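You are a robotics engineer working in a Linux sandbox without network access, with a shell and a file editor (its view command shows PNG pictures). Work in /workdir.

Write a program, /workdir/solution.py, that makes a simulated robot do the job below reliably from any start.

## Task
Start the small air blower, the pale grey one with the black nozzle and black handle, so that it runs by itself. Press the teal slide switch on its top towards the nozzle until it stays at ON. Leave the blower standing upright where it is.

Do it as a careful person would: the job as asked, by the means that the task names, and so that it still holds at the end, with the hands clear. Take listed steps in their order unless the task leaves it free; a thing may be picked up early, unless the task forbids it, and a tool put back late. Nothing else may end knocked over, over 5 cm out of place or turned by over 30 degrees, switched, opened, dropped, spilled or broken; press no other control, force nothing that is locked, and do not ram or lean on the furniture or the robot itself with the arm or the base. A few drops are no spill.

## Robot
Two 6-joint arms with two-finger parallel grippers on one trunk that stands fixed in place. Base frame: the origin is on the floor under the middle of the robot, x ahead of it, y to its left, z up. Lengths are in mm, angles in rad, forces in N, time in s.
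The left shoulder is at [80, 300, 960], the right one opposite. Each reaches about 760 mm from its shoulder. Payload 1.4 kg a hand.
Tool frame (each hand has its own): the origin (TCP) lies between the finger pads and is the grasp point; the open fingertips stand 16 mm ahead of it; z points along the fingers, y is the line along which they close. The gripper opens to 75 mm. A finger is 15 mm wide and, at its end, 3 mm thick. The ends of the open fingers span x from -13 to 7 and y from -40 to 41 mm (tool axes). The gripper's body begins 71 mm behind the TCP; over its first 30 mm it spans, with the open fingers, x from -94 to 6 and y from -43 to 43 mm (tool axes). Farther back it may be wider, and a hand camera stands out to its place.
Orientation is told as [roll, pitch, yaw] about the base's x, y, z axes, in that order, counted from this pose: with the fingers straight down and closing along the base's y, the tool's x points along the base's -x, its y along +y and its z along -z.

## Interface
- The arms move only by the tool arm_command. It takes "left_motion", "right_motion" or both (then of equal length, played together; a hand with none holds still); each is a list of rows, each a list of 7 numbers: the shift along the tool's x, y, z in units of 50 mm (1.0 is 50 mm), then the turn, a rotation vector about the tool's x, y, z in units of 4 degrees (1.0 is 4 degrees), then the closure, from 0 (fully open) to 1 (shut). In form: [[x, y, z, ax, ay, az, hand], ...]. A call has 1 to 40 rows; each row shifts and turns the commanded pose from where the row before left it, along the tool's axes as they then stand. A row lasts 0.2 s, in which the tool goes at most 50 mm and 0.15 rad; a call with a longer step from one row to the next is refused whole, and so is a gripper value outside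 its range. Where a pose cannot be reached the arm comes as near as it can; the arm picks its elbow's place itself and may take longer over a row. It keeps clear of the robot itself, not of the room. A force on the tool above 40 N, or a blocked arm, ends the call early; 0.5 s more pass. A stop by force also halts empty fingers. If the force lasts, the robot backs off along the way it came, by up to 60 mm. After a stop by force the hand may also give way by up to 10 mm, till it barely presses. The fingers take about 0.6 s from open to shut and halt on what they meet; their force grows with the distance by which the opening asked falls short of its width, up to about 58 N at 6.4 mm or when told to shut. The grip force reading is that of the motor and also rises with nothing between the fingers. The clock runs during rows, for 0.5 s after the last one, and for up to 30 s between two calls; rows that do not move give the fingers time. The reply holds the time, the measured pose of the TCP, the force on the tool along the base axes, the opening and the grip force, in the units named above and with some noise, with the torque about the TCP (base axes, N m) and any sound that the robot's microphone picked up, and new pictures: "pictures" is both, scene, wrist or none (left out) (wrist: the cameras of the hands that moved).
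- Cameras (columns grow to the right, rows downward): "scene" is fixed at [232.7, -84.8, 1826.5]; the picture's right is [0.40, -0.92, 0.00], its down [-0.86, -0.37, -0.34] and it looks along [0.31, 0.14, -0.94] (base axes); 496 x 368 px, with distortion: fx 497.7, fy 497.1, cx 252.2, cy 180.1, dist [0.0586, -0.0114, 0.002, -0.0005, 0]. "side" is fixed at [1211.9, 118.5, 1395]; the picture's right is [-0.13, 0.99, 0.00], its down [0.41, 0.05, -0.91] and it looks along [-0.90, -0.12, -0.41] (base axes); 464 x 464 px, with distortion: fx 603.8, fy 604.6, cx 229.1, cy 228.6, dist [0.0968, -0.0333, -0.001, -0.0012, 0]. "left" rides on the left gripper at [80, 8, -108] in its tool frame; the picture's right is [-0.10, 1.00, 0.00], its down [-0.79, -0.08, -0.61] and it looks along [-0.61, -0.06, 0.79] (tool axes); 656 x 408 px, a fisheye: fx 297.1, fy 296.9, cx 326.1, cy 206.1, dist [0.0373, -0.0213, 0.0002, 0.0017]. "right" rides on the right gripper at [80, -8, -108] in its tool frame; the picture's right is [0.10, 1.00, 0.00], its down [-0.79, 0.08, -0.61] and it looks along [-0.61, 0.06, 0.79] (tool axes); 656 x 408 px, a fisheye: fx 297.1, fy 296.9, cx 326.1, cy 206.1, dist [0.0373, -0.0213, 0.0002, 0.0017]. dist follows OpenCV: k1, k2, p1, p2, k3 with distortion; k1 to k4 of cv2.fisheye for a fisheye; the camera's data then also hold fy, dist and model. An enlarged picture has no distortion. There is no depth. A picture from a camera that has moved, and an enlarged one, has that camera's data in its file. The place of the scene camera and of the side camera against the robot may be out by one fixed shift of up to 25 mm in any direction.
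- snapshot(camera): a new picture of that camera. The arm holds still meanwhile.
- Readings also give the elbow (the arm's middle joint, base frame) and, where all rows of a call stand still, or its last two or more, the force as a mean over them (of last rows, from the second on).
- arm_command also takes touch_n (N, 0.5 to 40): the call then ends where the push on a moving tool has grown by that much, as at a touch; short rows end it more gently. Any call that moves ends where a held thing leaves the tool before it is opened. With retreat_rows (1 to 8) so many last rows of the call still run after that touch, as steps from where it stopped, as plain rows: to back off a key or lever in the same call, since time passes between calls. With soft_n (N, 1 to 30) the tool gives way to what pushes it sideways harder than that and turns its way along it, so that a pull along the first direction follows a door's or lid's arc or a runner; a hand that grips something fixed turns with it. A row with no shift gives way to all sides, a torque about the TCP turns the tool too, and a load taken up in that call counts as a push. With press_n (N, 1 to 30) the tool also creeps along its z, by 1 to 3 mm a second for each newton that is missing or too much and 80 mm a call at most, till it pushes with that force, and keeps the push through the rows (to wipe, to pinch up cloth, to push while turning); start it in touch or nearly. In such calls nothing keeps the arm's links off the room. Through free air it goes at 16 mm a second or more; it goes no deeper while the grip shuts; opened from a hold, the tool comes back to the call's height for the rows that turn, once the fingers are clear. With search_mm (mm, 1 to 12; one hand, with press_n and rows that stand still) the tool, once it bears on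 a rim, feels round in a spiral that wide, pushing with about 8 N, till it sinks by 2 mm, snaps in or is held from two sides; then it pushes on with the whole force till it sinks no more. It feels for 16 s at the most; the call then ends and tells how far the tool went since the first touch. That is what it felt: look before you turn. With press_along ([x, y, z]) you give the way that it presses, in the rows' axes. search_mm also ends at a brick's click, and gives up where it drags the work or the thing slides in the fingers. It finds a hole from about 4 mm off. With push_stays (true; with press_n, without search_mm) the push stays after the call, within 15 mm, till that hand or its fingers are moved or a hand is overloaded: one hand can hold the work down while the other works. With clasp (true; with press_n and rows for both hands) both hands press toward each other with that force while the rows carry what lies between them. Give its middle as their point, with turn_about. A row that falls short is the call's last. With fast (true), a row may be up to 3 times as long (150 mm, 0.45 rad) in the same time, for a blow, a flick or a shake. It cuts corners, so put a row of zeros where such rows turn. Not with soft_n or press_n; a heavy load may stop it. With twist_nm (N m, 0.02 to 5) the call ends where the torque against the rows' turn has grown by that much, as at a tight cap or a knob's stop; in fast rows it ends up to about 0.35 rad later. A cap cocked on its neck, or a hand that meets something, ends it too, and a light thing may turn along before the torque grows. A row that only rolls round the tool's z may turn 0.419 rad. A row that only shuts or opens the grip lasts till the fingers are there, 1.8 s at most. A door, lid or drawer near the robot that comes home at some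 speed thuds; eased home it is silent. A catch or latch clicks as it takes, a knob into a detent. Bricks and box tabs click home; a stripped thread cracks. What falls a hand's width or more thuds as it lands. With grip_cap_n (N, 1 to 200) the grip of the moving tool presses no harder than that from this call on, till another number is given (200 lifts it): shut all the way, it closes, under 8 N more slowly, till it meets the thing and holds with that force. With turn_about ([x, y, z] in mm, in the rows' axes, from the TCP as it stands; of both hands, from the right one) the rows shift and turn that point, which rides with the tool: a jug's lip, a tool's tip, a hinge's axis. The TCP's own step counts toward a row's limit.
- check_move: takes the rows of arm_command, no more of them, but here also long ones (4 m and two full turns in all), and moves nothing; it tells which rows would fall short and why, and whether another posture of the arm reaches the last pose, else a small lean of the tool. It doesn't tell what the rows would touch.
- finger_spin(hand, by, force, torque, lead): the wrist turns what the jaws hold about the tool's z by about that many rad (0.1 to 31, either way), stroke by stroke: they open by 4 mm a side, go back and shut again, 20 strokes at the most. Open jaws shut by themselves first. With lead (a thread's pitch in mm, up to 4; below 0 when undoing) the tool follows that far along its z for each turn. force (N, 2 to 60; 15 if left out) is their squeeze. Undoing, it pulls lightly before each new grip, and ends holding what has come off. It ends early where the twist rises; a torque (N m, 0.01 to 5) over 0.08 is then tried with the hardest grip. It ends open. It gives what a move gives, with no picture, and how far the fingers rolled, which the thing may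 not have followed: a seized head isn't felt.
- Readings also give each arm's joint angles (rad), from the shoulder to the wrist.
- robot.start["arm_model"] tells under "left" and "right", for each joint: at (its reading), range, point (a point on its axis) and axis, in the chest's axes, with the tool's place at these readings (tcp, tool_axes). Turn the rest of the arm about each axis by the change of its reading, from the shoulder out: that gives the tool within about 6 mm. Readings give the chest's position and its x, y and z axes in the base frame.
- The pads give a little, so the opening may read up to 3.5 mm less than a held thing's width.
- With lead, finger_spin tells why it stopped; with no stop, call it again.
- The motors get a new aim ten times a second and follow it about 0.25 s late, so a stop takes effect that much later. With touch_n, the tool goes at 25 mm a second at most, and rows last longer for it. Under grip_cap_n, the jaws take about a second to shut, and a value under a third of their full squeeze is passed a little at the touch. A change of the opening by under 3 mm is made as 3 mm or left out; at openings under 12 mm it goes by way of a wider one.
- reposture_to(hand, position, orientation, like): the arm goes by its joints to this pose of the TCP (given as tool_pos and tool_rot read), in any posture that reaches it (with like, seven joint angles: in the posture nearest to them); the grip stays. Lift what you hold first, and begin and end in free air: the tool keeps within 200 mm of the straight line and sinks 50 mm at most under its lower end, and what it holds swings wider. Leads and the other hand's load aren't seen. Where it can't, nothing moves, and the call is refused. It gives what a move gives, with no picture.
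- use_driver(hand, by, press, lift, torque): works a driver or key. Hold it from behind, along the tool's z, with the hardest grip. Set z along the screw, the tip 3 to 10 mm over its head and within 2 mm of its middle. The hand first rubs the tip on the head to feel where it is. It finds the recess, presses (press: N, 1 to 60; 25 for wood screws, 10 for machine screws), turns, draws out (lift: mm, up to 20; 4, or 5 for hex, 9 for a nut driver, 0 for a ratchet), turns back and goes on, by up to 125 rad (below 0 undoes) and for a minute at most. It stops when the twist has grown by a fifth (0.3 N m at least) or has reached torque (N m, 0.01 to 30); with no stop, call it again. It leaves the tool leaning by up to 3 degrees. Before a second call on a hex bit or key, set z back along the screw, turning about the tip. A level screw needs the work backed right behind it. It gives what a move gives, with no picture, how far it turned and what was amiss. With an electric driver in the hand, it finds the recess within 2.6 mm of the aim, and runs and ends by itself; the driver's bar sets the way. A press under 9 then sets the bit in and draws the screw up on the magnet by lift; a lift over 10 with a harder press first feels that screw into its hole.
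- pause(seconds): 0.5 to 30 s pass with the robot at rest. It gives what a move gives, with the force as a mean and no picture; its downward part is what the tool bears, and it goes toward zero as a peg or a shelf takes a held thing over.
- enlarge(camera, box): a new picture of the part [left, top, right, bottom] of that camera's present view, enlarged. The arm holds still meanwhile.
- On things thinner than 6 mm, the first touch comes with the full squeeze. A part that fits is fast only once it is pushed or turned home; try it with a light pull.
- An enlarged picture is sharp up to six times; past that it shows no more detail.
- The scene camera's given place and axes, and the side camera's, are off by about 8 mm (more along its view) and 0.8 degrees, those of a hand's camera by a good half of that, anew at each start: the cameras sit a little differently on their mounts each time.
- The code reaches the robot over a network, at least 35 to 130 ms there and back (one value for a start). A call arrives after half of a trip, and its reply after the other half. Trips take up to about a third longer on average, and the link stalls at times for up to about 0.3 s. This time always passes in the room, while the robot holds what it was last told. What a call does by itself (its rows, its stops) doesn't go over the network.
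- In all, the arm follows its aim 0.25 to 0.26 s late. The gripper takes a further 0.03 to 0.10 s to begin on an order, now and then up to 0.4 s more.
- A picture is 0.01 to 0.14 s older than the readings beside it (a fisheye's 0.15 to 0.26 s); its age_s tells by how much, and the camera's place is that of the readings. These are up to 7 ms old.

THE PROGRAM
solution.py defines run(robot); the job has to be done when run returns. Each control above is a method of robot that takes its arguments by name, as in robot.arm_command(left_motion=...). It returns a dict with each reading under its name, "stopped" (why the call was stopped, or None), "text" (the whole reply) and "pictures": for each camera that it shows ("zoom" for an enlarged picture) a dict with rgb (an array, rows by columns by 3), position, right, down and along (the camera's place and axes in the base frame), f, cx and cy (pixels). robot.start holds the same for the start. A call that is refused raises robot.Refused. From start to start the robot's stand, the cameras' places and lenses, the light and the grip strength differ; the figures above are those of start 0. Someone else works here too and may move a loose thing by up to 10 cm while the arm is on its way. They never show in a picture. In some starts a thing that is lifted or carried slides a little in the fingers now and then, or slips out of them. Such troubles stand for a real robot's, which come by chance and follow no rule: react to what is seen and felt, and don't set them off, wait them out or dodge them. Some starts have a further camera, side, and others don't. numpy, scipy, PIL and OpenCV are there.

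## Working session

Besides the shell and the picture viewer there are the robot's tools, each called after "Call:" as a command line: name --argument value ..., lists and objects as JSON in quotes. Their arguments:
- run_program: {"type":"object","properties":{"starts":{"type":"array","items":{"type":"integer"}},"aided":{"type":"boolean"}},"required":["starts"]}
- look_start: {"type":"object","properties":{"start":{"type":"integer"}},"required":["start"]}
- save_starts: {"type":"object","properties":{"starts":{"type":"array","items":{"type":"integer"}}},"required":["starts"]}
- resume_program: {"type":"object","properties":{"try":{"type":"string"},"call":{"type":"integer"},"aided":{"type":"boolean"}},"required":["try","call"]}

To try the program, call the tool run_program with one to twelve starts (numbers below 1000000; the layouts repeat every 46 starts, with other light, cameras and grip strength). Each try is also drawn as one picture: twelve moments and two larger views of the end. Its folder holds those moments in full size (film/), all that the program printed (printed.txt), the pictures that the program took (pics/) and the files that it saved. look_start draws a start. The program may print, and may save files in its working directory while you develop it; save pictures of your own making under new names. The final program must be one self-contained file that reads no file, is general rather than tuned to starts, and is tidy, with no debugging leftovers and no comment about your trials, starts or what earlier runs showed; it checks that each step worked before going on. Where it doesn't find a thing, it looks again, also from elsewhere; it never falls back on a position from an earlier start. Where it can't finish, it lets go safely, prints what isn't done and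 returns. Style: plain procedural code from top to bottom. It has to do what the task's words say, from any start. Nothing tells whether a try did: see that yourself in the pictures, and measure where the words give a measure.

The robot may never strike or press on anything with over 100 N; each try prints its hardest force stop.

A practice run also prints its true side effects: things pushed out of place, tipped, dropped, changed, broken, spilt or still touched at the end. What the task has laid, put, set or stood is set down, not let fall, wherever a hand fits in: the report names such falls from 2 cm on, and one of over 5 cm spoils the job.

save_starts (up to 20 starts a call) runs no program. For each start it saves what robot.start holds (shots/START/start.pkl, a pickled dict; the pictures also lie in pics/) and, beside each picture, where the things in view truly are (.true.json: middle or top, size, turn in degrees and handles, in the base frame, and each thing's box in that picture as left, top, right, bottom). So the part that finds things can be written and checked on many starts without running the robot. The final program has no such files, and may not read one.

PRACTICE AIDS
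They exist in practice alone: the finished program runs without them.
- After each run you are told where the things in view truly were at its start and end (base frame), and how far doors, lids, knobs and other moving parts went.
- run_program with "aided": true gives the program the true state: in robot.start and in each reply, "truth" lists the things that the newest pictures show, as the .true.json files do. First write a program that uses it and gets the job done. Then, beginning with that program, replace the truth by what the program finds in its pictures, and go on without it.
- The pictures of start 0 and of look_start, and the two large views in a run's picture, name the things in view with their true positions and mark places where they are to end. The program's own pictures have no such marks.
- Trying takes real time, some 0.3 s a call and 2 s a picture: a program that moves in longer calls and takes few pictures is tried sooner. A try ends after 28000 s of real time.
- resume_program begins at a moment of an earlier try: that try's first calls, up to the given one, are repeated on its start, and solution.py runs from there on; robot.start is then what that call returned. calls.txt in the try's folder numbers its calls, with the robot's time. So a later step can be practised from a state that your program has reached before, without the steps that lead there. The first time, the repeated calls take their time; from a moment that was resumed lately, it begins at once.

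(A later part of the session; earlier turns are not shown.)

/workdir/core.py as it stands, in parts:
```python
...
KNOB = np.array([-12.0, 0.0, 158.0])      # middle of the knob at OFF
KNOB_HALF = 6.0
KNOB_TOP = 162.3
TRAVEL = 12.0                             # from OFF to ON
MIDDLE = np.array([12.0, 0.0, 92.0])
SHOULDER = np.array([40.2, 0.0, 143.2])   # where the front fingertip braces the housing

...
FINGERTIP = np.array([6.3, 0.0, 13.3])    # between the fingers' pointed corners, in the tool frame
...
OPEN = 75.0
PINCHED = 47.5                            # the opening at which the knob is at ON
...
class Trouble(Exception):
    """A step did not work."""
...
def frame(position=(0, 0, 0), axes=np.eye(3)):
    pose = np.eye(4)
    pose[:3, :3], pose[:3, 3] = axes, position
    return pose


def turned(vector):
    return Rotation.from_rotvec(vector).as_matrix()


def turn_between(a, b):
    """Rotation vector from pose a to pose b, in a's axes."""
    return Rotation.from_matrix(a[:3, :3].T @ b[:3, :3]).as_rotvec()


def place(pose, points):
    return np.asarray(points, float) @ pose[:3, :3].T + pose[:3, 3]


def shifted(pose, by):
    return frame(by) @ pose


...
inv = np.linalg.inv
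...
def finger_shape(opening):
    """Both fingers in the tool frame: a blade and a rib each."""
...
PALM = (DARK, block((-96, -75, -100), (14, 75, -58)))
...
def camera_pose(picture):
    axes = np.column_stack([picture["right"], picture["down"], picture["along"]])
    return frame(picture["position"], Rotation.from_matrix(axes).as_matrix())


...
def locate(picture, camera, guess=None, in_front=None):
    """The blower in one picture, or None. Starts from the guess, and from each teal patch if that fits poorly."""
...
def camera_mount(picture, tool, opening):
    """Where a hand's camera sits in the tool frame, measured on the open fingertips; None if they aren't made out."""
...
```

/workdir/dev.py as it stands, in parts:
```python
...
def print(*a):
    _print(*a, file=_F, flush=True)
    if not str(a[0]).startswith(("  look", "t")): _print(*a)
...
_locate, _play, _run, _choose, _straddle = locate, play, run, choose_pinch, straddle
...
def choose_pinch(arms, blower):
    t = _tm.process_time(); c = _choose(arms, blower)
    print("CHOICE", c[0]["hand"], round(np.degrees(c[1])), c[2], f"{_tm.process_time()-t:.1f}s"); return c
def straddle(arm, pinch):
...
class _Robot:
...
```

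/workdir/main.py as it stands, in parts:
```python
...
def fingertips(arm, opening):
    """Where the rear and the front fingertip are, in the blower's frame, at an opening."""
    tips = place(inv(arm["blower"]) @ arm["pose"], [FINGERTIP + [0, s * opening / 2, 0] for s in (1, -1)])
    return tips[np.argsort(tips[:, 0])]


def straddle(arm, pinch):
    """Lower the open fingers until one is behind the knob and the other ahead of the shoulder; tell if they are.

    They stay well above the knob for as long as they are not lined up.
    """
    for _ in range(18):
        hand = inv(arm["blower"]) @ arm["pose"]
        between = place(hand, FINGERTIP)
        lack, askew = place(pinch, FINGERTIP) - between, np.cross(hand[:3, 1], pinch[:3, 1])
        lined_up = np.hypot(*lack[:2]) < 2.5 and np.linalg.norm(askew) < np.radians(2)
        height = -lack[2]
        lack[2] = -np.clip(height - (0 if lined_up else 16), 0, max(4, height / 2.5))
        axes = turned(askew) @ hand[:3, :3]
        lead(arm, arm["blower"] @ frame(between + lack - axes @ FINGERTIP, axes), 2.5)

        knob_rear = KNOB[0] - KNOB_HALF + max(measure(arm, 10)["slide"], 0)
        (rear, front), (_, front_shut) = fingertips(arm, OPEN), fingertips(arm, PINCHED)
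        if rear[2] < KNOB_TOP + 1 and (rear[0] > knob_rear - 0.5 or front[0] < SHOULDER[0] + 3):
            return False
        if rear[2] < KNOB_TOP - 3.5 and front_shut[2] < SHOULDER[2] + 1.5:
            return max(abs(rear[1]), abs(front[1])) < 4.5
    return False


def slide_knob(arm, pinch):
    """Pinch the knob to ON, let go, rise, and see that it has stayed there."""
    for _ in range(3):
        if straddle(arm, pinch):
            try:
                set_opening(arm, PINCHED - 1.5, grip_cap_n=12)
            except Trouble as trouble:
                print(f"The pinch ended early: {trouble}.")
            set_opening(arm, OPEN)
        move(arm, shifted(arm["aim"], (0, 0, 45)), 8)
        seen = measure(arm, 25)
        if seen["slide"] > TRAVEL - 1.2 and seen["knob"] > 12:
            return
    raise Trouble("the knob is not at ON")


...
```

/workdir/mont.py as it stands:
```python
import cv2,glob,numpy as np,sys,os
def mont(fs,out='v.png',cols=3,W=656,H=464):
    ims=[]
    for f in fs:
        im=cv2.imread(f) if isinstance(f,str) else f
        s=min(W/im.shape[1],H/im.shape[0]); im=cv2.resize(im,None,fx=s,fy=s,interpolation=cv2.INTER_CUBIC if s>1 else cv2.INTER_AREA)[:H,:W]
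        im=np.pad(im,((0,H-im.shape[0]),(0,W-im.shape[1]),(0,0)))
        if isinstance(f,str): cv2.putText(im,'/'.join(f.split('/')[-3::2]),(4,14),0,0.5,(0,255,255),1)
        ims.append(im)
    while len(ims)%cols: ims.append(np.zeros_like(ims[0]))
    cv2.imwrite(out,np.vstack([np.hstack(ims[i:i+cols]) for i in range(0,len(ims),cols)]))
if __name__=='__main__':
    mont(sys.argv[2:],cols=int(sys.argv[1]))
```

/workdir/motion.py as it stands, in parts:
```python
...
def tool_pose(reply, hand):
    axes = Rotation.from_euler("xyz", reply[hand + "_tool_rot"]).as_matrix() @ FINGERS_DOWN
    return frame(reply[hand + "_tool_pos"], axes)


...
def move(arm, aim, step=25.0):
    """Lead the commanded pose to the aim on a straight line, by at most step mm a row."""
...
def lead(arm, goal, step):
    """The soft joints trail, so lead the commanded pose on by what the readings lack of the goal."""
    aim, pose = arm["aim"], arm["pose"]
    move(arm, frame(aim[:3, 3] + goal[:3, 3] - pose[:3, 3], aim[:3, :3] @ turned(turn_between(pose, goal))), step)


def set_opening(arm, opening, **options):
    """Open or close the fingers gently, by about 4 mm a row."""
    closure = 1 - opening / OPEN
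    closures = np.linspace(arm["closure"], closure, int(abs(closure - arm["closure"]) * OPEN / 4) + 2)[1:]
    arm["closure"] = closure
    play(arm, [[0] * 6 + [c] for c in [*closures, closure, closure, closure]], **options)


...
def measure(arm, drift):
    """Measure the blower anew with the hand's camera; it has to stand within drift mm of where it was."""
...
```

```bash
cd /workdir && cat runs/015_start38707/calls.txt; ls runs/015_start38707 runs/015_start38707/pics runs/015_start38707/film; grep -B8 -A6 STRADDLE runs/016_start38707/dev.txt | cut -c1-220
```

```text
1 0.5 s snapshot
2 0.6 s enlarge
3 5.6 s arm_command
4 9.3 s arm_command
5 9.5 s snapshot
6 12.3 s arm_command
7 12.4 s snapshot
8 14.0 s arm_command
9 14.1 s snapshot
10 15.7 s arm_command
11 15.8 s snapshot
12 17.8 s arm_command
13 17.9 s snapshot
14 19.6 s arm_command
15 19.7 s snapshot
16 21.2 s arm_command
17 21.3 s snapshot
18 22.7 s arm_command
19 22.8 s snapshot
20 24.3 s arm_command
21 24.4 s snapshot
22 27.6 s arm_command
23 30.4 s arm_command
24 32.4 s arm_command
25 32.5 s snapshot
26 34.5 s arm_command
27 38.5 s arm_command
28 41.1 s arm_command
29 41.2 s snapshot
30 41.4 s enlarge
runs/015_start38707:
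calls.txt
film
film.png
pics
printed.txt
solution.py

runs/015_start38707/film:
00_0s.png
01_0s.png
02_6s.png
03_6s.png
04_12s.png
05_18s.png
06_23s.png
07_30s.png
08_38s.png
09_38s.png
10_41s.png
11_41s.png

runs/015_start38707/pics:
000_left.json
000_left.png
000_right.json
000_right.png
000_scene.json
000_scene.png
000_side.json
000_side.png
001_scene.json
001_scene.png
002_zoom.json
002_zoom.png
006_right.json
006_right.png
009_right.json
009_right.png
011_right.json
011_right.png
013_right.json
013_right.png
016_right.json
016_right.png
018_right.json
018_right.png
020_right.json
020_right.png
022_right.json
022_right.png
025_right.json
025_right.png
030_right.json
030_right.png
035_scene.json
035_scene.png
036_zoom.json
036_zoom.png
t19.4 r [602.1  40.2 948. ] lag [-1.9  2.9  8.4] F [-3.4, -3.6, 2.9] op 75.0 0.1 q [ 684  770 1417 -288 2168  410] [([620.0, 62.0, 918.0], 0.0), ([620.0, 27.0, 837.0], 0)] 
  look#6 knob0 [612.2  68.3 934.6] rot [  3.9  -0.5 -91. ] slide -0.5 match 0.89 knob 39 tips [-22.5   1.5 169.9  50.6   1.8 153.4] 0.2s
t21.1 r [602.4  39.7 943.5] lag [-0.2  2.   9.2] F [-0.5, 0.1, 2.7] op 75.0 0.0 q [ 682  775 1426 -305 2168  417] [([620.0, 62.0, 918.0], 0.0), ([620.0, 27.0, 837.0], 0)] 
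  look#7 knob0 [612.5  67.7 935.1] rot [  3.7  -0.4 -90.8] slide -0.5 match 0.82 knob 37 tips [-22.7   1.3 165.2  50.4   1.2 148.2] 0.1s
t22.6 r [601.7  39.9 938.4] lag [0.1 1.9 8.2] F [-0.2, 0.4, 1.8] op 75.0 0.1 q [ 684  782 1435 -318 2169  419] [([620.0, 62.0, 918.0], 0.0), ([620.0, 27.0, 837.0], 0)] 
  look#8 knob0 [611.7  68.4 935.1] rot [  3.8  -0.4 -90.8] slide -0.5 match 0.86 knob 34 tips [-22.2   1.1 160.1  50.8   1.  143. ] 0.2s
t24.1 r [600.9  40.1 935.5] lag [0.1 1.4 8.4] F [-0.7, -0.2, 1.7] op 75.0 0.1 q [ 686  785 1440 -328 2171  419] [([620.0, 62.0, 918.0], 0.0), ([620.0, 27.0, 837.0], 0)] 
  look#9 knob0 [611.4  69.1 935.1] rot [  3.3  -0.5 -91. ] slide -1.3 match 0.84 knob 25 tips [-21.7   0.5 157.2  51.3   0.6 140.2] 0.1s
STRADDLE True [-21.7   0.5 157.2  51.3   0.6 140.2]
t28.0 r [602.2  38.8 935.7] lag [1.4 0.1 8.6] F [-0.1, -0.4, 1.0] op 48.4 12.8 q [ 684  789 1445 -346 2182  421] [([620.0, 50.0, 918.0], 12.0), ([620.0, 27.0, 837.0], 0)] 
t30.8 r [601.7  39.3 934.3] lag [0.9 0.6 7.2] F [-0.6, -0.3, 1.1] op 75.0 0.1 q [ 686  791 1445 -344 2180  421] [([620.0, 50.0, 918.0], 12.0), ([620.0, 27.0, 837.0], 0)] 
t32.8 r [599.4  37.3 959.8] lag [ -1.4  -1.4 -12.3] F [1.1, 0.1, -2.7] op 75.0 0.1 q [ 686  745 1388 -206 2180  421] [([620.0, 50.0, 918.0], 12.0), ([620.0, 27.0, 837.0], 0)] 
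  look#10 knob0 [613.   68.6 936.3] rot [  3.6  -0.5 -91.4] slide 11.8 match 0.87 knob 40 tips [-19.   -0.9 179.5  54.3  -1.3 163.8] 0.3s
t35.0 r [ 601.1   38.9 1028.9] lag [  0.3   0.2 -13.2] F [-0.5, -0.8, -1.7] op 75.0 0.0 q [ 686  695 1194   38 2178  421] [([620.0, 50.0, 918.0], 12.0), ([620.0, 27.0, 837.0], 0)] 
t39.0 r [ 398.2 -300.3 1023.4] lag [-0.6  0.3 -0.9] F [-1.7, 0.7, -0.8] op 75.0 0.1 q [ -66   75 1581 1148 1267 -714] [([620.0, 50.0, 918.0], 12.0), ([620.0, 27.0, 837.0], 0)] 
```

```bash
cd /workdir && cat > solution.py <<'E'
def run(robot):
    s = robot.start
    print({k: v for k, v in s.items() if k.startswith("right_") or k in ("t", "stopped")})
    print(s["text"][-400:])
E
python - <<'E'
import json,cv2,numpy as np,pickle
exec(open('/workdir/core.py').read())
np.set_printoptions(precision=1,suppress=True)
d='/workdir/runs/015_start38707/pics/'
def load(n):
    j=json.load(open(d+n+'.json')); j['rgb']=cv2.imread(d+n+'.png')[:,:,::-1].copy(); return j
p0=load('000_right'); print({k:v for k,v in p0.items() if k!='rgb'})
ims=[]
for n in ('022_right','025_right','030_right'):
    im=load(n)['rgb'][:,:,::-1]; ims.append(cv2.resize(((im[20:260,170:490]/255)**0.7*255).astype(np.uint8),None,fx=2,fy=2,interpolation=cv2.INTER_CUBIC))
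cv2.imwrite('/workdir/v.png',np.hstack(ims))
E
```

```text
{'position': [318.5, -309.4, 991.3], 'right': [-0.0974, 0.9952, 0.0066], 'down': [0.7832, 0.0725, 0.6175], 'along': [0.6141, 0.0653, -0.7865], 'f': 297.1, 'cx': 326.1, 'cy': 206.1, 'fy': 296.9, 'dist': [0.0373, -0.0213, 0.0002, 0.0017], 'model': 'fisheye', 'age_s': 0.254}
```

Call:
resume_program --try "015_start38707" --call 22 --aided true

```text
start 38707: the program ran to its end; ended at 28 s after 0 calls; force stops 0; side effects: blower switch is still touched; picture: runs/017_start38707/film.png
truly, at the start (base frame, mm): blower switch middle [620.0, 62.0, 918.0], slid to 0.0 (shut 0.0, open 12.0); air blower middle [620.0, 27.0, 837.0], turned -90.0 degrees; paper cup middle [795.0, -305.0, 794.0], turned -90.0 degrees; large clear cup middle [795.0, -190.0, 819.0], turned -90.0 degrees
truly, at the end (base frame, mm): blower switch middle [620.0, 51.0, 918.0], slid to 11.1 (shut 0.0, open 12.0); air blower middle [620.0, 27.0, 837.0], turned -90.0 degrees; sponge middle [795.0, -60.0, 776.0]; large clear cup middle [795.0, -190.0, 819.0], turned -90.0 degrees; toothpick middle [829.0, 191.0, 761.0], turned -94.0 degrees; swipe spreader middle [951.0, -49.0, 768.0], turned -10.0 degrees; paper cup middle [795.0, -305.0, 794.0], turned -90.0 degrees; white paint cup middle [930.0, -200.0, 807.0], turned -90.0 degrees
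truly, parts that move: blower switch slides from 0 (shut) to 12 (open) mm: 0 at the start, 0 to 11.1 on the way, 11.1 at the end
{'stopped': None, 't': 27.6, 'right_tool_pos': [603.0, 39.9, 939.1], 'right_tool_rot': [0.71, -1.213, -0.689], 'right_force': [-1.9, -0.5, 0.7], 'right_mean force': [-1.83, -1.43, 1.04], 'right_ft_torque': [-0.04, 0.0, 0.05], 'right_opening': 45.6, 'right_grasp_force': 0.6, 'right_joint angles': [0.684, 0.787, 0.0, 1.424, -0.312, 2.176, 0.429], 'right_elbow': [219.9, -169.1, 1145.9]}
9, -0.5, 0.7]
right_mean force: [-1.83, -1.43, 1.04]
right_ft_torque: [-0.04, 0.0, 0.05]
right_opening: 45.6
right_grasp_force: 0.6
right_joint angles: [0.684, 0.787, 0.0, 1.424, -0.312, 2.176, 0.429]
right_elbow: [219.9, -169.1, 1145.9]
right joints allow a turn about the tool's z of: [1.571, -2.443]
chest position: [0.2, 0.0, 960.0]
chest axes: [[1.0, 0.0, 0.0], [0.0, 1.0, 0.0], [0.0, 0.0, 1.0]]
```

View /workdir/v.png

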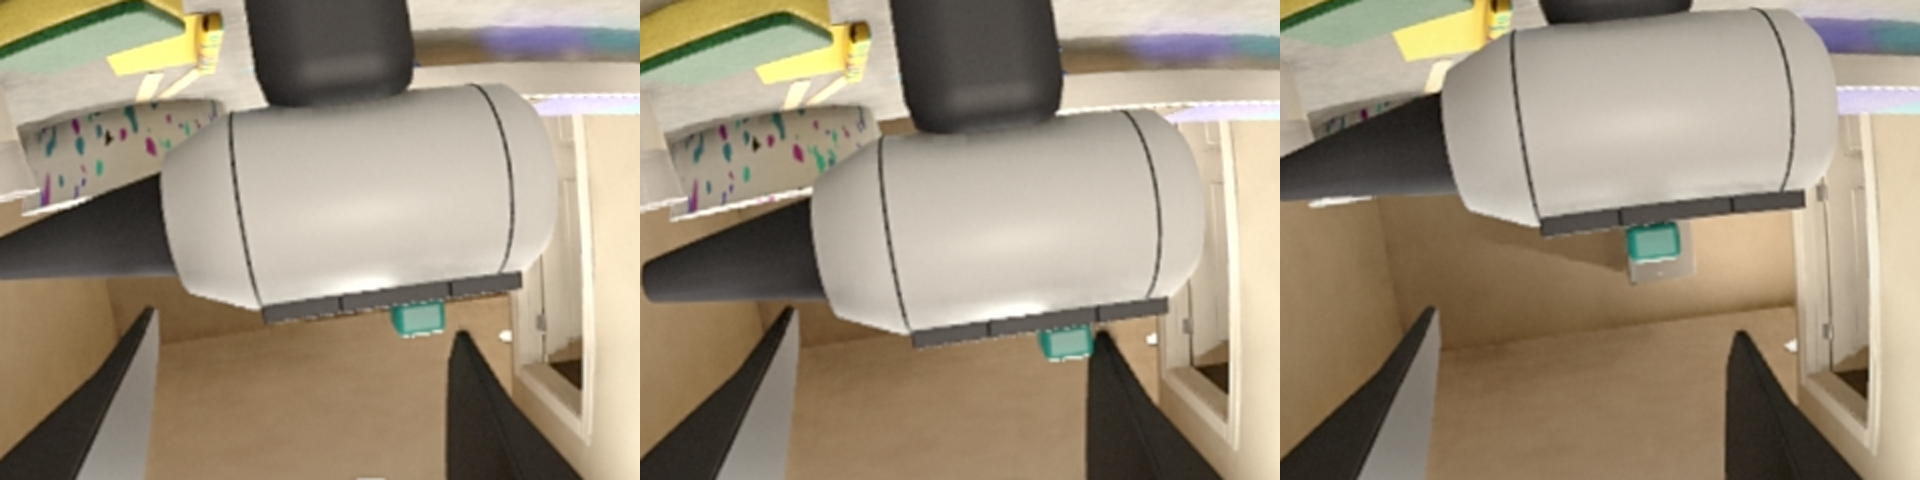

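```bash
cd /workdir && python - <<'E'
s=open('main.py').read()
old=s[s.index("def slide_knob"):s.index("def run(robot)")]
new='''def press_home(arm):
    """Close the fingers lightly and open them again; tell if they stalled, as they do with the knob at its stop."""
    stalled = False
    try:
        for opening in (PINCHED - 1.5, PINCHED - 6):
            set_opening(arm, opening, grip_cap_n=12)
            stalled = arm["opening"] > opening + 1.5
            if stalled:
                break
    except Trouble as trouble:
        print(f"The pinch ended early: {trouble}.")
    set_opening(arm, OPEN)
    return stalled


def slide_knob(arm, pinch):
    """Pinch the knob to ON, let go, rise, and see that it has stayed there."""
    for _ in range(3):
        pressed = straddle(arm, pinch) and press_home(arm)
        move(arm, shifted(arm["aim"], (0, 0, 45)), 8)
        seen = measure(arm, 25)
        if pressed and seen["slide"] > TRAVEL - 1.5 and seen["knob"] > 12:
            return
    raise Trouble("the knob is not known to be at ON")


'''
s=s.replace(old,new); open('main.py','w').write(s)
s=open('motion.py').read()
s=s.replace("closures = np.linspace(arm[\"closure\"], closure, int(abs(closure - arm[\"closure\"]) * OPEN / 4) + 2)[1:]",
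"count = max(int(abs(closure - arm[\"closure\"]) * OPEN / 3.5), 1)\n    closures = np.linspace(arm[\"closure\"], closure, count + 1)[1:]")
open('motion.py','w').write(s)
E
cat > exp.py <<'E'

def run(robot):
    robot = _Robot(robot)
    p = tool_pose(robot.start, "right")
    arm = dict(robot=robot, hand="right", aim=p, pose=p, opening=75, closure=0.0)
    print("PRESS", press_home(arm))
    move(arm, shifted(arm["aim"], (0, 0, 45)), 8)
E
cat core.py motion.py main.py dev.py exp.py > solution.py
```

```text
(no output)
```

Call:
resume_program --try "015_start38707" --call 21 --aided true

```text
start 38707: the program ran to its end; ended at 34 s after 4 calls; force stops 0; side effects: none; picture: runs/018_start38707/film.png
truly, at the start (base frame, mm): blower switch middle [620.0, 62.0, 918.0], slid to 0.0 (shut 0.0, open 12.0); air blower middle [620.0, 27.0, 837.0], turned -90.0 degrees; paper cup middle [795.0, -305.0, 794.0], turned -90.0 degrees; large clear cup middle [795.0, -190.0, 819.0], turned -90.0 degrees
truly, at the end (base frame, mm): blower switch middle [620.0, 49.0, 918.0], slid to 12.0 (shut 0.0, open 12.0); air blower middle [620.0, 26.0, 837.0], turned -90.0 degrees; sponge middle [795.0, -60.0, 776.0]; large clear cup middle [795.0, -190.0, 819.0], turned -90.0 degrees; toothpick middle [829.0, 191.0, 761.0], turned -94.0 degrees; swipe spreader middle [951.0, -49.0, 768.0], turned -10.0 degrees; paper cup middle [795.0, -305.0, 794.0], turned -90.0 degrees; white paint cup middle [930.0, -200.0, 807.0], turned -90.0 degrees
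truly, parts that move: blower switch slides from 0 (shut) to 12 (open) mm: 0 at the start, 0 to 12 on the way, 12 at the end
PRESS False
```

```bash
cd /workdir && cut -c1-330 $(ls -d runs/*start38707 | tail -1)/dev.txt
```

```text
t27.7 r [603.3  37.8 938.4] lag [ 0.9 -0.6  1.6] F [-1.4, -1.0, 2.1] op 45.4 0.1 q [ 682  787 1426 -309 2182  428] [([620.0, 49.0, 918.0], 12.0), ([620.0, 26.0, 837.0], 0)] 
t29.1 r [603.3  38.6 939.2] lag [0.9 0.2 2.4] F [-1.8, -1.3, 1.0] op 42.6 0.0 q [ 682  787 1424 -311 2180  433] [([620.0, 48.0, 918.0], 12.0), ([620.0, 26.0, 837.0], 0)] 
t32.1 r [603.7  38.8 939. ] lag [1.3 0.4 2.2] F [-0.6, -0.9, 0.4] op 75.0 0.2 q [ 682  787 1424 -314 2176  431] [([620.0, 49.0, 918.0], 12.0), ([620.0, 26.0, 837.0], 0)] 
PRESS False
t34.1 r [602.2  37.5 963.8] lag [ -0.2  -0.9 -18. ] F [-0.2, -0.6, -2.4] op 75.0 0.0 q [ 682  750 1356 -173 2176  431] [([620.0, 49.0, 918.0], 12.0), ([620.0, 26.0, 837.0], 0)] 
```

```bash
cd /workdir && python - <<'E'
import json,cv2,numpy as np,pickle
exec(open('/workdir/core.py').read())
np.set_printoptions(precision=1,suppress=True)
L=pickle.load(open('runs/016_start38707/log.pkl','rb'))
l=L[9]; tool=l['in_front'][1]; given=inv(tool)@camera_pose(l['picture']); mount=inv(tool)@l['camera']
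d='/workdir/runs/015_start38707/pics/'
def load(n):
    j=json.load(open(d+n+'.json')); j['rgb']=cv2.imread(d+n+'.png')[:,:,::-1].copy(); return j
p0=load('000_right'); t0=camera_pose(p0)@inv(given)
m=camera_mount(p0,t0,75.0); print('mount diff',(inv(mount)@m)[:3,3],np.degrees(turn_between(mount,m)))
g=L[3]['seen']['pose']; out=[]
for n in ('011','013','016','018','020','022','025'):
    p=load(n+'_right'); t=camera_pose(p)@inv(given); inf=(finger_shape(75)+[PALM],t)
    r=locate(p,t@m,g,inf); g0=g; g=r['pose']
    print(n,t[:3,3],'knob',place(g,KNOB),Rotation.from_matrix(g[:3,:3]).as_euler('xyz',degrees=True),f"s{r['slide']:.1f} m{r['match']:.2f} k{r['knob']:.0f}",place(inv(g)@t,[FINGERTIP+[0,s*37.5,0] for s in (1,-1)]).ravel())
    out.append(dict(picture=p,camera=t@m,guess=g0,slide=0,in_front=inf,seen=r))
import os; os.makedirs('tmp',exist_ok=True); pickle.dump(out,open('tmp/log.pkl','wb'))
E
grep look runs/016_start38707/dev.txt | cut -c1-170; python showlog.py tmp 4 5 6
```

```text
mount diff [-0.1  0.1 -0.1] [ 0.  0. -0.]
011 [563.1  41.9 982.3] knob [617.   66.8 935.7] [  3.8  -0.9 -90.9] s-0.4 m0.79 k30 [-24.8 -41.9 205.1  48.1 -40.8 187.5]
013 [600.4  38.3 960.9] knob [614.1  66.1 935.3] [  3.6  -0.6 -90.8] s-0.3 m0.88 k39 [-22.6  -1.5 181.5  50.8  -1.4 165.9]
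016 [604.9  40.5 955.2] knob [613.2  66.5 935.1] [  3.8  -0.7 -91. ] s-0.0 m0.90 k36 [-24.6   3.8 176.7  48.5   4.  159.7]
018 [601.5  38.2 945.4] knob [613.4  66.7 935.7] [  3.4  -0.5 -91.1] s-0.5 m0.87 k35 [-22.1  -0.6 166.1  51.1  -0.2 149.9]
020 [602.   38.6 945.4] knob [613.3  66.9 935.3] [  3.8  -0.5 -91.3] s-0.5 m0.89 k39 [-22.3   0.2 166.9  50.7   0.4 149.9]
022 [602.8  38.9 942.8] knob [613.7  66.7 935.1] [  3.3  -0.4 -90.3] s-0.5 m0.81 k38 [-22.8   0.6 164.5  50.2  -0.2 147.5]
025 [602.6  38.4 936.7] knob [612.6  67.4 934.9] [  3.4  -0.5 -91. ] s-0.7 m0.86 k30 [-21.6   1.4 158.5  51.4   0.7 141.3]
  look#0 knob0 [596.4  59.8 945.7] rot [ -0.   -0.  -89.8] slide -0.3 match 0.76 knob 32 tips  0.9s
  look#1 knob0 [622.3  72.2 938.9] rot [  3.9  -0.4 -89.1] slide -1.2 match 0.84 knob 29 tips [ -11.2 -132.6  250.1   61.8 -134.2  232.8] 0.2s
  look#2 knob0 [619.6  67.7 938.2] rot [  5.   -0.6 -90.1] slide -0.2 match 0.92 knob 37 tips [-27.9 -81.  224.4  44.9 -79.9 206.4] 0.2s
  look#3 knob0 [616.8  66.6 936.4] rot [  4.3  -0.7 -90.8] slide -0.3 match 0.81 knob 35 tips [-24.9 -40.5 205.1  48.  -39.6 187.7] 0.5s
  look#4 knob0 [613.8  66.4 935.2] rot [  4.1  -0.6 -90.9] slide -0.1 match 0.86 knob 38 tips [-22.   -1.1 183.5  51.2  -0.5 167.5] 0.1s
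  look#5 knob0 [612.9  66.7 934.8] rot [  4.2  -0.6 -90.9] slide -0.1 match 0.89 knob 38 tips [-22.7   2.3 175.   50.4   2.3 158.5] 0.1s
  look#6 knob0 [612.2  68.3 934.6] rot [  3.9  -0.5 -91. ] slide -0.5 match 0.89 knob 39 tips [-22.5   1.5 169.9  50.6   1.8 153.4] 0.2s
  look#7 knob0 [612.5  67.7 935.1] rot [  3.7  -0.4 -90.8] slide -0.5 match 0.82 knob 37 tips [-22.7   1.3 165.2  50.4   1.2 148.2] 0.1s
  look#8 knob0 [611.7  68.4 935.1] rot [  3.8  -0.4 -90.8] slide -0.5 match 0.86 knob 34 tips [-22.2   1.1 160.1  50.8   1.  143. ] 0.2s
  look#9 knob0 [611.4  69.1 935.1] rot [  3.3  -0.5 -91. ] slide -1.3 match 0.84 knob 25 tips [-21.7   0.5 157.2  51.3   0.6 140.2] 0.1s
  look#10 knob0 [613.   68.6 936.3] rot [  3.6  -0.5 -91.4] slide 11.8 match 0.87 knob 40 tips [-19.   -0.9 179.5  54.3  -1.3 163.8] 0.3s
  look#11 knob0 [596.8  59.8 945.4] rot [ -0.   -0.  -90.6] slide 11.9 match 0.75 knob 33 tips  0.7s
```

View /workdir/v.png

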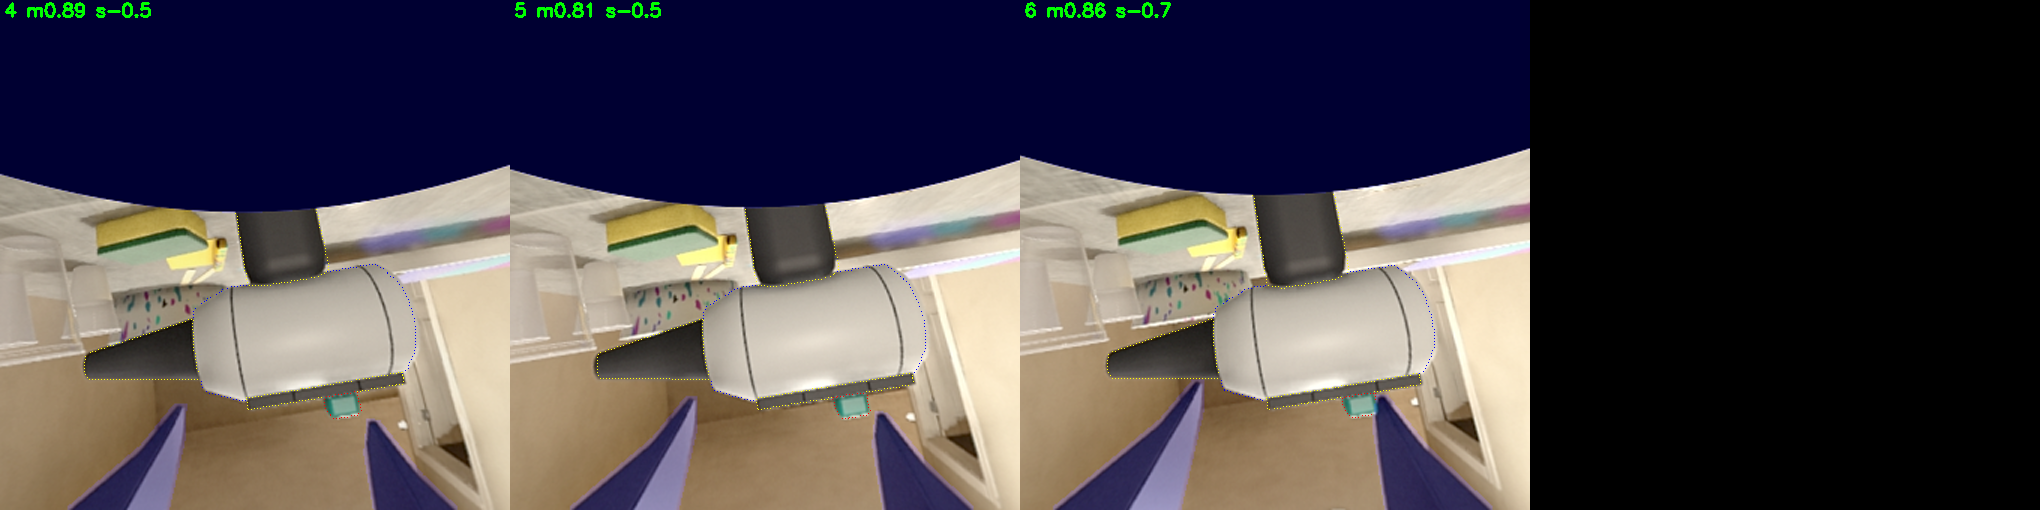

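```bash
cd /workdir && python - <<'E'
s=open('main.py').read()
old=s[s.index("def straddle"):s.index("def press_home")]
new='''def straddle(arm, pinch, sink):
    """Lower the open fingers until one is behind the knob and the other ahead of the shoulder; tell if they are.

    They stay well above the knob for as long as they are not lined up, and end sink mm under the
    pinch. As the front one may come to rest on the nozzle, the slack in height grows with each low step.
    """
    slack = 0.8
    for _ in range(18):
        hand = inv(arm["blower"]) @ arm["pose"]
        between = place(hand, FINGERTIP)
        lack, askew = place(pinch, FINGERTIP) - between, np.cross(hand[:3, 1], pinch[:3, 1])
        lined_up = np.hypot(*lack[:2]) < 2.5 and np.linalg.norm(askew) < np.radians(2)
        height = sink - lack[2]
        lack[2] = -np.clip(height - (0 if lined_up else 16), 0, max(4, height / 2.5))
        axes = turned(askew) @ hand[:3, :3]
        lead(arm, arm["blower"] @ frame(between + lack - axes @ FINGERTIP, axes), 2.5)

        knob_rear = KNOB[0] - KNOB_HALF + max(measure(arm, 10)["slide"], 0)
        (rear, front), (_, front_shut) = fingertips(arm, OPEN), fingertips(arm, PINCHED)
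        if rear[2] < KNOB_TOP + 1 and (rear[0] > knob_rear - 0.5 or front[0] < SHOULDER[0] + 3):
            return False
        if rear[2] < KNOB_TOP - 3:
            if front_shut[2] < SHOULDER[2] - sink + slack:
                return max(abs(rear[1]), abs(front[1])) < 4.5
            slack += 0.6
    return False


'''
s=s.replace(old,new)
s=s.replace("""    for _ in range(3):
        pressed = straddle(arm, pinch) and""","""    for sink in (0.0, 1.0, 2.0):
        pressed = straddle(arm, pinch, sink) and""")
open('main.py','w').write(s)
s=open('core.py').read(); s=s.replace("[40.2, 0.0, 143.2]","[40.2, 0.0, 142.8]"); open('core.py','w').write(s)
s=open('dev.py').read()
s=s.replace("def straddle(arm, pinch):\n    r = _straddle(arm, pinch);","def straddle(arm, pinch, sink):\n    r = _straddle(arm, pinch, sink);")
s=s.replace('''print("CHOICE", c[0]''','''print("t CHOICE", c[0]''')
s+='''_press = press_home
def press_home(arm):
    r = _press(arm); print("PRESS", r); return r
'''
open('dev.py','w').write(s)
E
cat core.py motion.py main.py dev.py > solution.py
```

```text
(no output)
```

Call:
run_program --starts '[38707,22,1,2,11,51,56,61,66,71,50,55]' --aided true

```text
start 38707: the program ran to its end; ended at 48 s after 36 calls; force stops 0; side effects: none; picture: runs/019_start38707/film.png
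truly, at the start (base frame, mm): blower switch middle [620.0, 62.0, 918.0], slid to 0.0 (shut 0.0, open 12.0); air blower middle [620.0, 27.0, 837.0], turned -90.0 degrees; paper cup middle [795.0, -305.0, 794.0], turned -90.0 degrees; large clear cup middle [795.0, -190.0, 819.0], turned -90.0 degrees
truly, at the end (base frame, mm): blower switch middle [621.0, 50.0, 918.0], slid to 12.0 (shut 0.0, open 12.0); air blower middle [620.0, 27.0, 837.0], turned -91.0 degrees; paper cup middle [795.0, -305.0, 794.0], turned -90.0 degrees; large clear cup middle [795.0, -190.0, 819.0], turned -90.0 degrees
truly, parts that move: blower switch slides from 0 (shut) to 12 (open) mm: 0 at the start, 0 to 12 on the way, 12 at the end
STRADDLE True [-23.8  -0.3 156.4  49.2  -0.1 139.3]
PRESS True
Done: the blower stands upright with its switch at ON.

start 22: the program ran to its end; ended at 46 s after 36 calls; force stops 0; side effects: none; picture: runs/019_start22/film.png
truly, at the start (base frame, mm): blower switch middle [570.0, 62.0, 918.0], slid to 0.0 (shut 0.0, open 12.0); air blower middle [570.0, 27.0, 837.0], turned -90.0 degrees; paper cup middle [745.0, -305.0, 794.0], turned -90.0 degrees; large clear cup middle [745.0, -190.0, 819.0], turned -90.0 degrees; magenta paint cup middle [730.0, 546.0, 813.0], turned -90.0 degrees; paper cup middle [730.0, 546.0, 794.0], turned -90.0 degrees; sponge middle [745.0, -60.0, 776.0]
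truly, at the end (base frame, mm): blower switch middle [570.0, 54.0, 918.0], slid to 12.0 (shut 0.0, open 12.0); air blower middle [570.0, 31.0, 837.0], turned -90.0 degrees; paper cup middle [745.0, -305.0, 794.0], turned -90.0 degrees; large clear cup middle [745.0, -190.0, 819.0], turned -90.0 degrees; toothpick middle [779.0, 191.0, 761.0], turned -94.0 degrees; magenta paint cup middle [730.0, 546.0, 813.0], turned -90.0 degrees; paper cup middle [730.0, 546.0, 794.0], turned -90.0 degrees; sponge middle [745.0, -60.0, 776.0]
truly, parts that move: blower switch slides from 0 (shut) to 12 (open) mm: 0 at the start, 0 to 12 on the way, 12 at the end
STRADDLE True [-24.9   0.5 157.4  48.2   0.2 140.5]
PRESS True
Done: the blower stands upright with its switch at ON.

start 1: the program ran to its end; ended at 41 s after 30 calls; force stops 0; side effects: none; picture: runs/019_start1/film.png
truly, at the start (base frame, mm): blower switch middle [620.0, 62.0, 918.0], slid to 0.0 (shut 0.0, open 12.0); air blower middle [620.0, 27.0, 837.0], turned -90.0 degrees; paper cup middle [795.0, -305.0, 794.0], turned -90.0 degrees; large clear cup middle [795.0, -190.0, 819.0], turned -90.0 degrees
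truly, at the end (base frame, mm): blower switch middle [620.0, 50.0, 918.0], slid to 12.0 (shut 0.0, open 12.0); air blower middle [620.0, 27.0, 837.0], turned -90.0 degrees; paper cup middle [795.0, -305.0, 794.0], turned -90.0 degrees; large clear cup middle [795.0, -190.0, 819.0], turned -90.0 degrees
truly, parts that move: blower switch slides from 0 (shut) to 12 (open) mm: 0 at the start, 0 to 12 on the way, 12 at the end
STRADDLE True [-22.4   0.2 156.7  50.7   0.5 139.9]
PRESS True
Done: the blower stands upright with its switch at ON.

start 2: the program ran to its end; ended at 42 s after 30 calls; force stops 0; side effects: none; picture: runs/019_start2/film.png
truly, at the start (base frame, mm): blower switch middle [570.0, 62.0, 918.0], slid to 0.0 (shut 0.0, open 12.0); air blower middle [570.0, 27.0, 837.0], turned -90.0 degrees; paper cup middle [745.0, -305.0, 794.0], turned -90.0 degrees; large clear cup middle [745.0, -190.0, 819.0], turned -90.0 degrees; magenta paint cup middle [730.0, 546.0, 813.0], turned -90.0 degrees; paper cup middle [730.0, 546.0, 794.0], turned -90.0 degrees; sponge middle [745.0, -60.0, 776.0]
truly, at the end (base frame, mm): blower switch middle [570.0, 51.0, 918.0], slid to 12.0 (shut 0.0, open 12.0); air blower middle [570.0, 28.0, 837.0], turned -90.0 degrees; paper cup middle [745.0, -305.0, 794.0], turned -90.0 degrees; large clear cup middle [745.0, -190.0, 819.0], turned -90.0 degrees; toothpick middle [779.0, 191.0, 761.0], turned -94.0 degrees; magenta paint cup middle [730.0, 546.0, 813.0], turned -90.0 degrees; paper cup middle [730.0, 546.0, 794.0], turned -90.0 degrees; sponge middle [745.0, -60.0, 776.0]
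truly, parts that move: blower switch slides from 0 (shut) to 12 (open) mm: 0 at the start, 0 to 12 on the way, 12 at the end
STRADDLE True [-26.5   2.3 156.3  46.7   2.5 139.8]
PRESS True
Done: the blower stands upright with its switch at ON.

start 11: the program ran to its end; ended at 46 s after 36 calls; force stops 0; side effects: none; picture: runs/019_start11/film.png
truly, at the start (base frame, mm): blower switch middle [620.0, 62.0, 918.0], slid to 0.0 (shut 0.0, open 12.0); air blower middle [620.0, 27.0, 837.0], turned -90.0 degrees; paper cup middle [795.0, -305.0, 794.0], turned -90.0 degrees; large clear cup middle [795.0, -190.0, 819.0], turned -90.0 degrees
truly, at the end (base frame, mm): blower switch middle [620.0, 51.0, 918.0], slid to 12.0 (shut 0.0, open 12.0); air blower middle [620.0, 28.0, 837.0], turned -91.0 degrees; paper cup middle [795.0, -305.0, 794.0], turned -90.0 degrees; large clear cup middle [795.0, -190.0, 819.0], turned -90.0 degrees
truly, parts that move: blower switch slides from 0 (shut) to 12 (open) mm: 0 at the start, 0 to 12 on the way, 12 at the end
STRADDLE True [-23.4  -0.1 157.2  49.6   0.1 140. ]
PRESS True
Done: the blower stands upright with its switch at ON.

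start 51: the program ran to its end; ended at 43 s after 32 calls; force stops 0; side effects: none; picture: runs/019_start51/film.png
truly, at the start (base frame, mm): blower switch middle [620.0, 12.0, 918.0], slid to 0.0 (shut 0.0, open 12.0); air blower middle [620.0, -23.0, 837.0], turned -90.0 degrees; large clear cup middle [795.0, -240.0, 819.0], turned -90.0 degrees; paper cup middle [795.0, -355.0, 794.0], turned -90.0 degrees; magenta paint cup middle [780.0, 496.0, 813.0], turned -90.0 degrees; paper cup middle [780.0, 496.0, 794.0], turned -90.0 degrees
truly, at the end (base frame, mm): blower switch middle [620.0, 2.0, 918.0], slid to 12.0 (shut 0.0, open 12.0); air blower middle [620.0, -21.0, 837.0], turned -90.0 degrees; large clear cup middle [795.0, -240.0, 819.0], turned -90.0 degrees; paper cup middle [795.0, -355.0, 794.0], turned -90.0 degrees; magenta paint cup middle [780.0, 496.0, 813.0], turned -90.0 degrees; paper cup middle [780.0, 496.0, 794.0], turned -90.0 degrees
truly, parts that move: blower switch slides from 0 (shut) to 12 (open) mm: 0 at the start, 0 to 12 on the way, 12 at the end
STRADDLE True [-26.4   1.  158.2  46.5   1.2 140.7]
PRESS True
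Done: the blower stands upright with its switch at ON.

start 56: the program ran to its end; ended at 43 s after 32 calls; force stops 0; side effects: none; picture: runs/019_start56/film.png
truly, at the start (base frame, mm): blower switch middle [620.0, 12.0, 918.0], slid to 0.0 (shut 0.0, open 12.0); air blower middle [620.0, -23.0, 837.0], turned -90.0 degrees; large clear cup middle [795.0, -240.0, 819.0], turned -90.0 degrees; paper cup middle [795.0, -355.0, 794.0], turned -90.0 degrees; magenta paint cup middle [780.0, 496.0, 813.0], turned -90.0 degrees; paper cup middle [780.0, 496.0, 794.0], turned -90.0 degrees
truly, at the end (base frame, mm): blower switch middle [620.0, 1.0, 918.0], slid to 12.0 (shut 0.0, open 12.0); air blower middle [621.0, -22.0, 837.0], turned -90.0 degrees; large clear cup middle [795.0, -240.0, 819.0], turned -90.0 degrees; paper cup middle [795.0, -355.0, 794.0], turned -90.0 degrees; magenta paint cup middle [780.0, 496.0, 813.0], turned -90.0 degrees; paper cup middle [780.0, 496.0, 794.0], turned -90.0 degrees
truly, parts that move: blower switch slides from 0 (shut) to 12 (open) mm: 0 at the start, 0 to 12 on the way, 12 at the end
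STRADDLE True [-23.3  -0.2 157.4  49.7  -0.2 140.1]
PRESS True
Done: the blower stands upright with its switch at ON.

start 61: the program ran to its end; ended at 48 s after 38 calls; force stops 0; side effects: none; picture: runs/019_start61/film.png
truly, at the start (base frame, mm): blower switch middle [620.0, 12.0, 918.0], slid to 0.0 (shut 0.0, open 12.0); air blower middle [620.0, -23.0, 837.0], turned -90.0 degrees; large clear cup middle [795.0, -240.0, 819.0], turned -90.0 degrees; paper cup middle [795.0, -355.0, 794.0], turned -90.0 degrees; magenta paint cup middle [780.0, 496.0, 813.0], turned -90.0 degrees; paper cup middle [780.0, 496.0, 794.0], turned -90.0 degrees
truly, at the end (base frame, mm): blower switch middle [620.0, 2.0, 918.0], slid to 12.0 (shut 0.0, open 12.0); air blower middle [620.0, -21.0, 837.0], turned -90.0 degrees; large clear cup middle [795.0, -240.0, 819.0], turned -90.0 degrees; paper cup middle [795.0, -355.0, 794.0], turned -90.0 degrees; magenta paint cup middle [780.0, 496.0, 813.0], turned -90.0 degrees; paper cup middle [780.0, 496.0, 794.0], turned -90.0 degrees
truly, parts that move: blower switch slides from 0 (shut) to 12 (open) mm: 0 at the start, 0 to 12 on the way, 12 at the end
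STRADDLE True [-23.1   0.1 156.8  50.    0.  140. ]
PRESS True
Done: the blower stands upright with its switch at ON.

start 66: the program ran to its end; ended at 45 s after 34 calls; force stops 0; side effects: none; picture: runs/019_start66/film.png
truly, at the start (base frame, mm): blower switch middle [620.0, 12.0, 918.0], slid to 0.0 (shut 0.0, open 12.0); air blower middle [620.0, -23.0, 837.0], turned -90.0 degrees; large clear cup middle [795.0, -240.0, 819.0], turned -90.0 degrees; paper cup middle [795.0, -355.0, 794.0], turned -90.0 degrees; magenta paint cup middle [780.0, 496.0, 813.0], turned -90.0 degrees; paper cup middle [780.0, 496.0, 794.0], turned -90.0 degrees
truly, at the end (base frame, mm): blower switch middle [620.0, 2.0, 918.0], slid to 12.0 (shut 0.0, open 12.0); air blower middle [620.0, -21.0, 837.0], turned -90.0 degrees; large clear cup middle [795.0, -240.0, 819.0], turned -90.0 degrees; paper cup middle [795.0, -355.0, 794.0], turned -90.0 degrees; magenta paint cup middle [780.0, 496.0, 813.0], turned -90.0 degrees; paper cup middle [780.0, 496.0, 794.0], turned -90.0 degrees
truly, parts that move: blower switch slides from 0 (shut) to 12 (open) mm: 0 at the start, 0 to 12 on the way, 12 at the end
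STRADDLE True [-24.2   0.3 157.3  48.8   0.5 140. ]
PRESS True
Done: the blower stands upright with its switch at ON.

start 71: the program ran to its end; ended at 45 s after 32 calls; force stops 0; side effects: none; picture: runs/019_start71/film.png
truly, at the start (base frame, mm): blower switch middle [620.0, 12.0, 918.0], slid to 0.0 (shut 0.0, open 12.0); air blower middle [620.0, -23.0, 837.0], turned -90.0 degrees; large clear cup middle [795.0, -240.0, 819.0], turned -90.0 degrees; paper cup middle [795.0, -355.0, 794.0], turned -90.0 degrees; magenta paint cup middle [780.0, 496.0, 813.0], turned -90.0 degrees; paper cup middle [780.0, 496.0, 794.0], turned -90.0 degrees
truly, at the end (base frame, mm): blower switch middle [620.0, 2.0, 918.0], slid to 12.0 (shut 0.0, open 12.0); air blower middle [620.0, -21.0, 837.0], turned -91.0 degrees; large clear cup middle [795.0, -240.0, 819.0], turned -90.0 degrees; paper cup middle [795.0, -355.0, 794.0], turned -90.0 degrees; magenta paint cup middle [780.0, 496.0, 813.0], turned -90.0 degrees; paper cup middle [780.0, 496.0, 794.0], turned -90.0 degrees
truly, parts that move: blower switch slides from 0 (shut) to 12 (open) mm: 0 at the start, 0 to 12 on the way, 12 at the end
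STRADDLE True [-24.8   0.7 157.9  48.3   0.6 140.8]
PRESS True
Done: the blower stands upright with its switch at ON.

start 50: the program ran to its end; ended at 41 s after 32 calls; force stops 0; side effects: none; picture: runs/019_start50/film.png
truly, at the start (base frame, mm): blower switch middle [570.0, 12.0, 918.0], slid to 0.0 (shut 0.0, open 12.0); air blower middle [570.0, -23.0, 837.0], turned -90.0 degrees; large clear cup middle [745.0, -240.0, 819.0], turned -90.0 degrees; paper cup middle [745.0, -355.0, 794.0], turned -90.0 degrees; magenta paint cup middle [730.0, 496.0, 813.0], turned -90.0 degrees; paper cup middle [730.0, 496.0, 794.0], turned -90.0 degrees; sponge middle [745.0, -110.0, 776.0]
truly, at the end (base frame, mm): blower switch middle [570.0, 1.0, 918.0], slid to 12.0 (shut 0.0, open 12.0); air blower middle [570.0, -22.0, 837.0], turned -90.0 degrees; large clear cup middle [745.0, -240.0, 819.0], turned -90.0 degrees; paper cup middle [745.0, -355.0, 794.0], turned -90.0 degrees; magenta paint cup middle [730.0, 496.0, 813.0], turned -90.0 degrees; paper cup middle [730.0, 496.0, 794.0], turned -90.0 degrees; sponge middle [745.0, -110.0, 776.0]; toothpick middle [779.0, 141.0, 761.0], turned -94.0 degrees
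truly, parts that move: blower switch slides from 0 (shut) to 12 (open) mm: 0 at the start, 0 to 12 on the way, 12 at the end
STRADDLE True [-22.2   0.9 157.4  50.9   0.9 140.6]
PRESS True
Done: the blower stands upright with its switch at ON.

start 55: the program ran to its end; ended at 44 s after 34 calls; force stops 0; side effects: none; picture: runs/019_start55/film.png
truly, at the start (base frame, mm): blower switch middle [570.0, 12.0, 918.0], slid to 0.0 (shut 0.0, open 12.0); air blower middle [570.0, -23.0, 837.0], turned -90.0 degrees; large clear cup middle [745.0, -240.0, 819.0], turned -90.0 degrees; paper cup middle [745.0, -355.0, 794.0], turned -90.0 degrees; magenta paint cup middle [730.0, 496.0, 813.0], turned -90.0 degrees; paper cup middle [730.0, 496.0, 794.0], turned -90.0 degrees; sponge middle [745.0, -110.0, 776.0]
truly, at the end (base frame, mm): blower switch middle [571.0, 2.0, 918.0], slid to 12.0 (shut 0.0, open 12.0); air blower middle [571.0, -21.0, 837.0], turned -90.0 degrees; large clear cup middle [745.0, -240.0, 819.0], turned -90.0 degrees; paper cup middle [745.0, -355.0, 794.0], turned -90.0 degrees; magenta paint cup middle [730.0, 496.0, 813.0], turned -90.0 degrees; paper cup middle [730.0, 496.0, 794.0], turned -90.0 degrees; sponge middle [745.0, -110.0, 776.0]
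truly, parts that move: blower switch slides from 0 (shut) to 12 (open) mm: 0 at the start, 0 to 12 on the way, 12 at the end
STRADDLE True [-23.2   0.8 158.   49.8   0.5 140.5]
PRESS True
Done: the blower stands upright with its switch at ON.
```

```bash
cd /workdir && cat > exp.py <<'E'

_p3 = press_home; _N = [0]
def press_home(arm):
    _N[0] += 1
    if _N[0] == 1:
        set_opening(arm, 56, grip_cap_n=12); set_opening(arm, OPEN); print("SHORT"); return False
    r = _p3(arm)
    return r and _N[0] > 2
E
cat core.py motion.py main.py dev.py exp.py > solution.py
```

```text
(no output)
```

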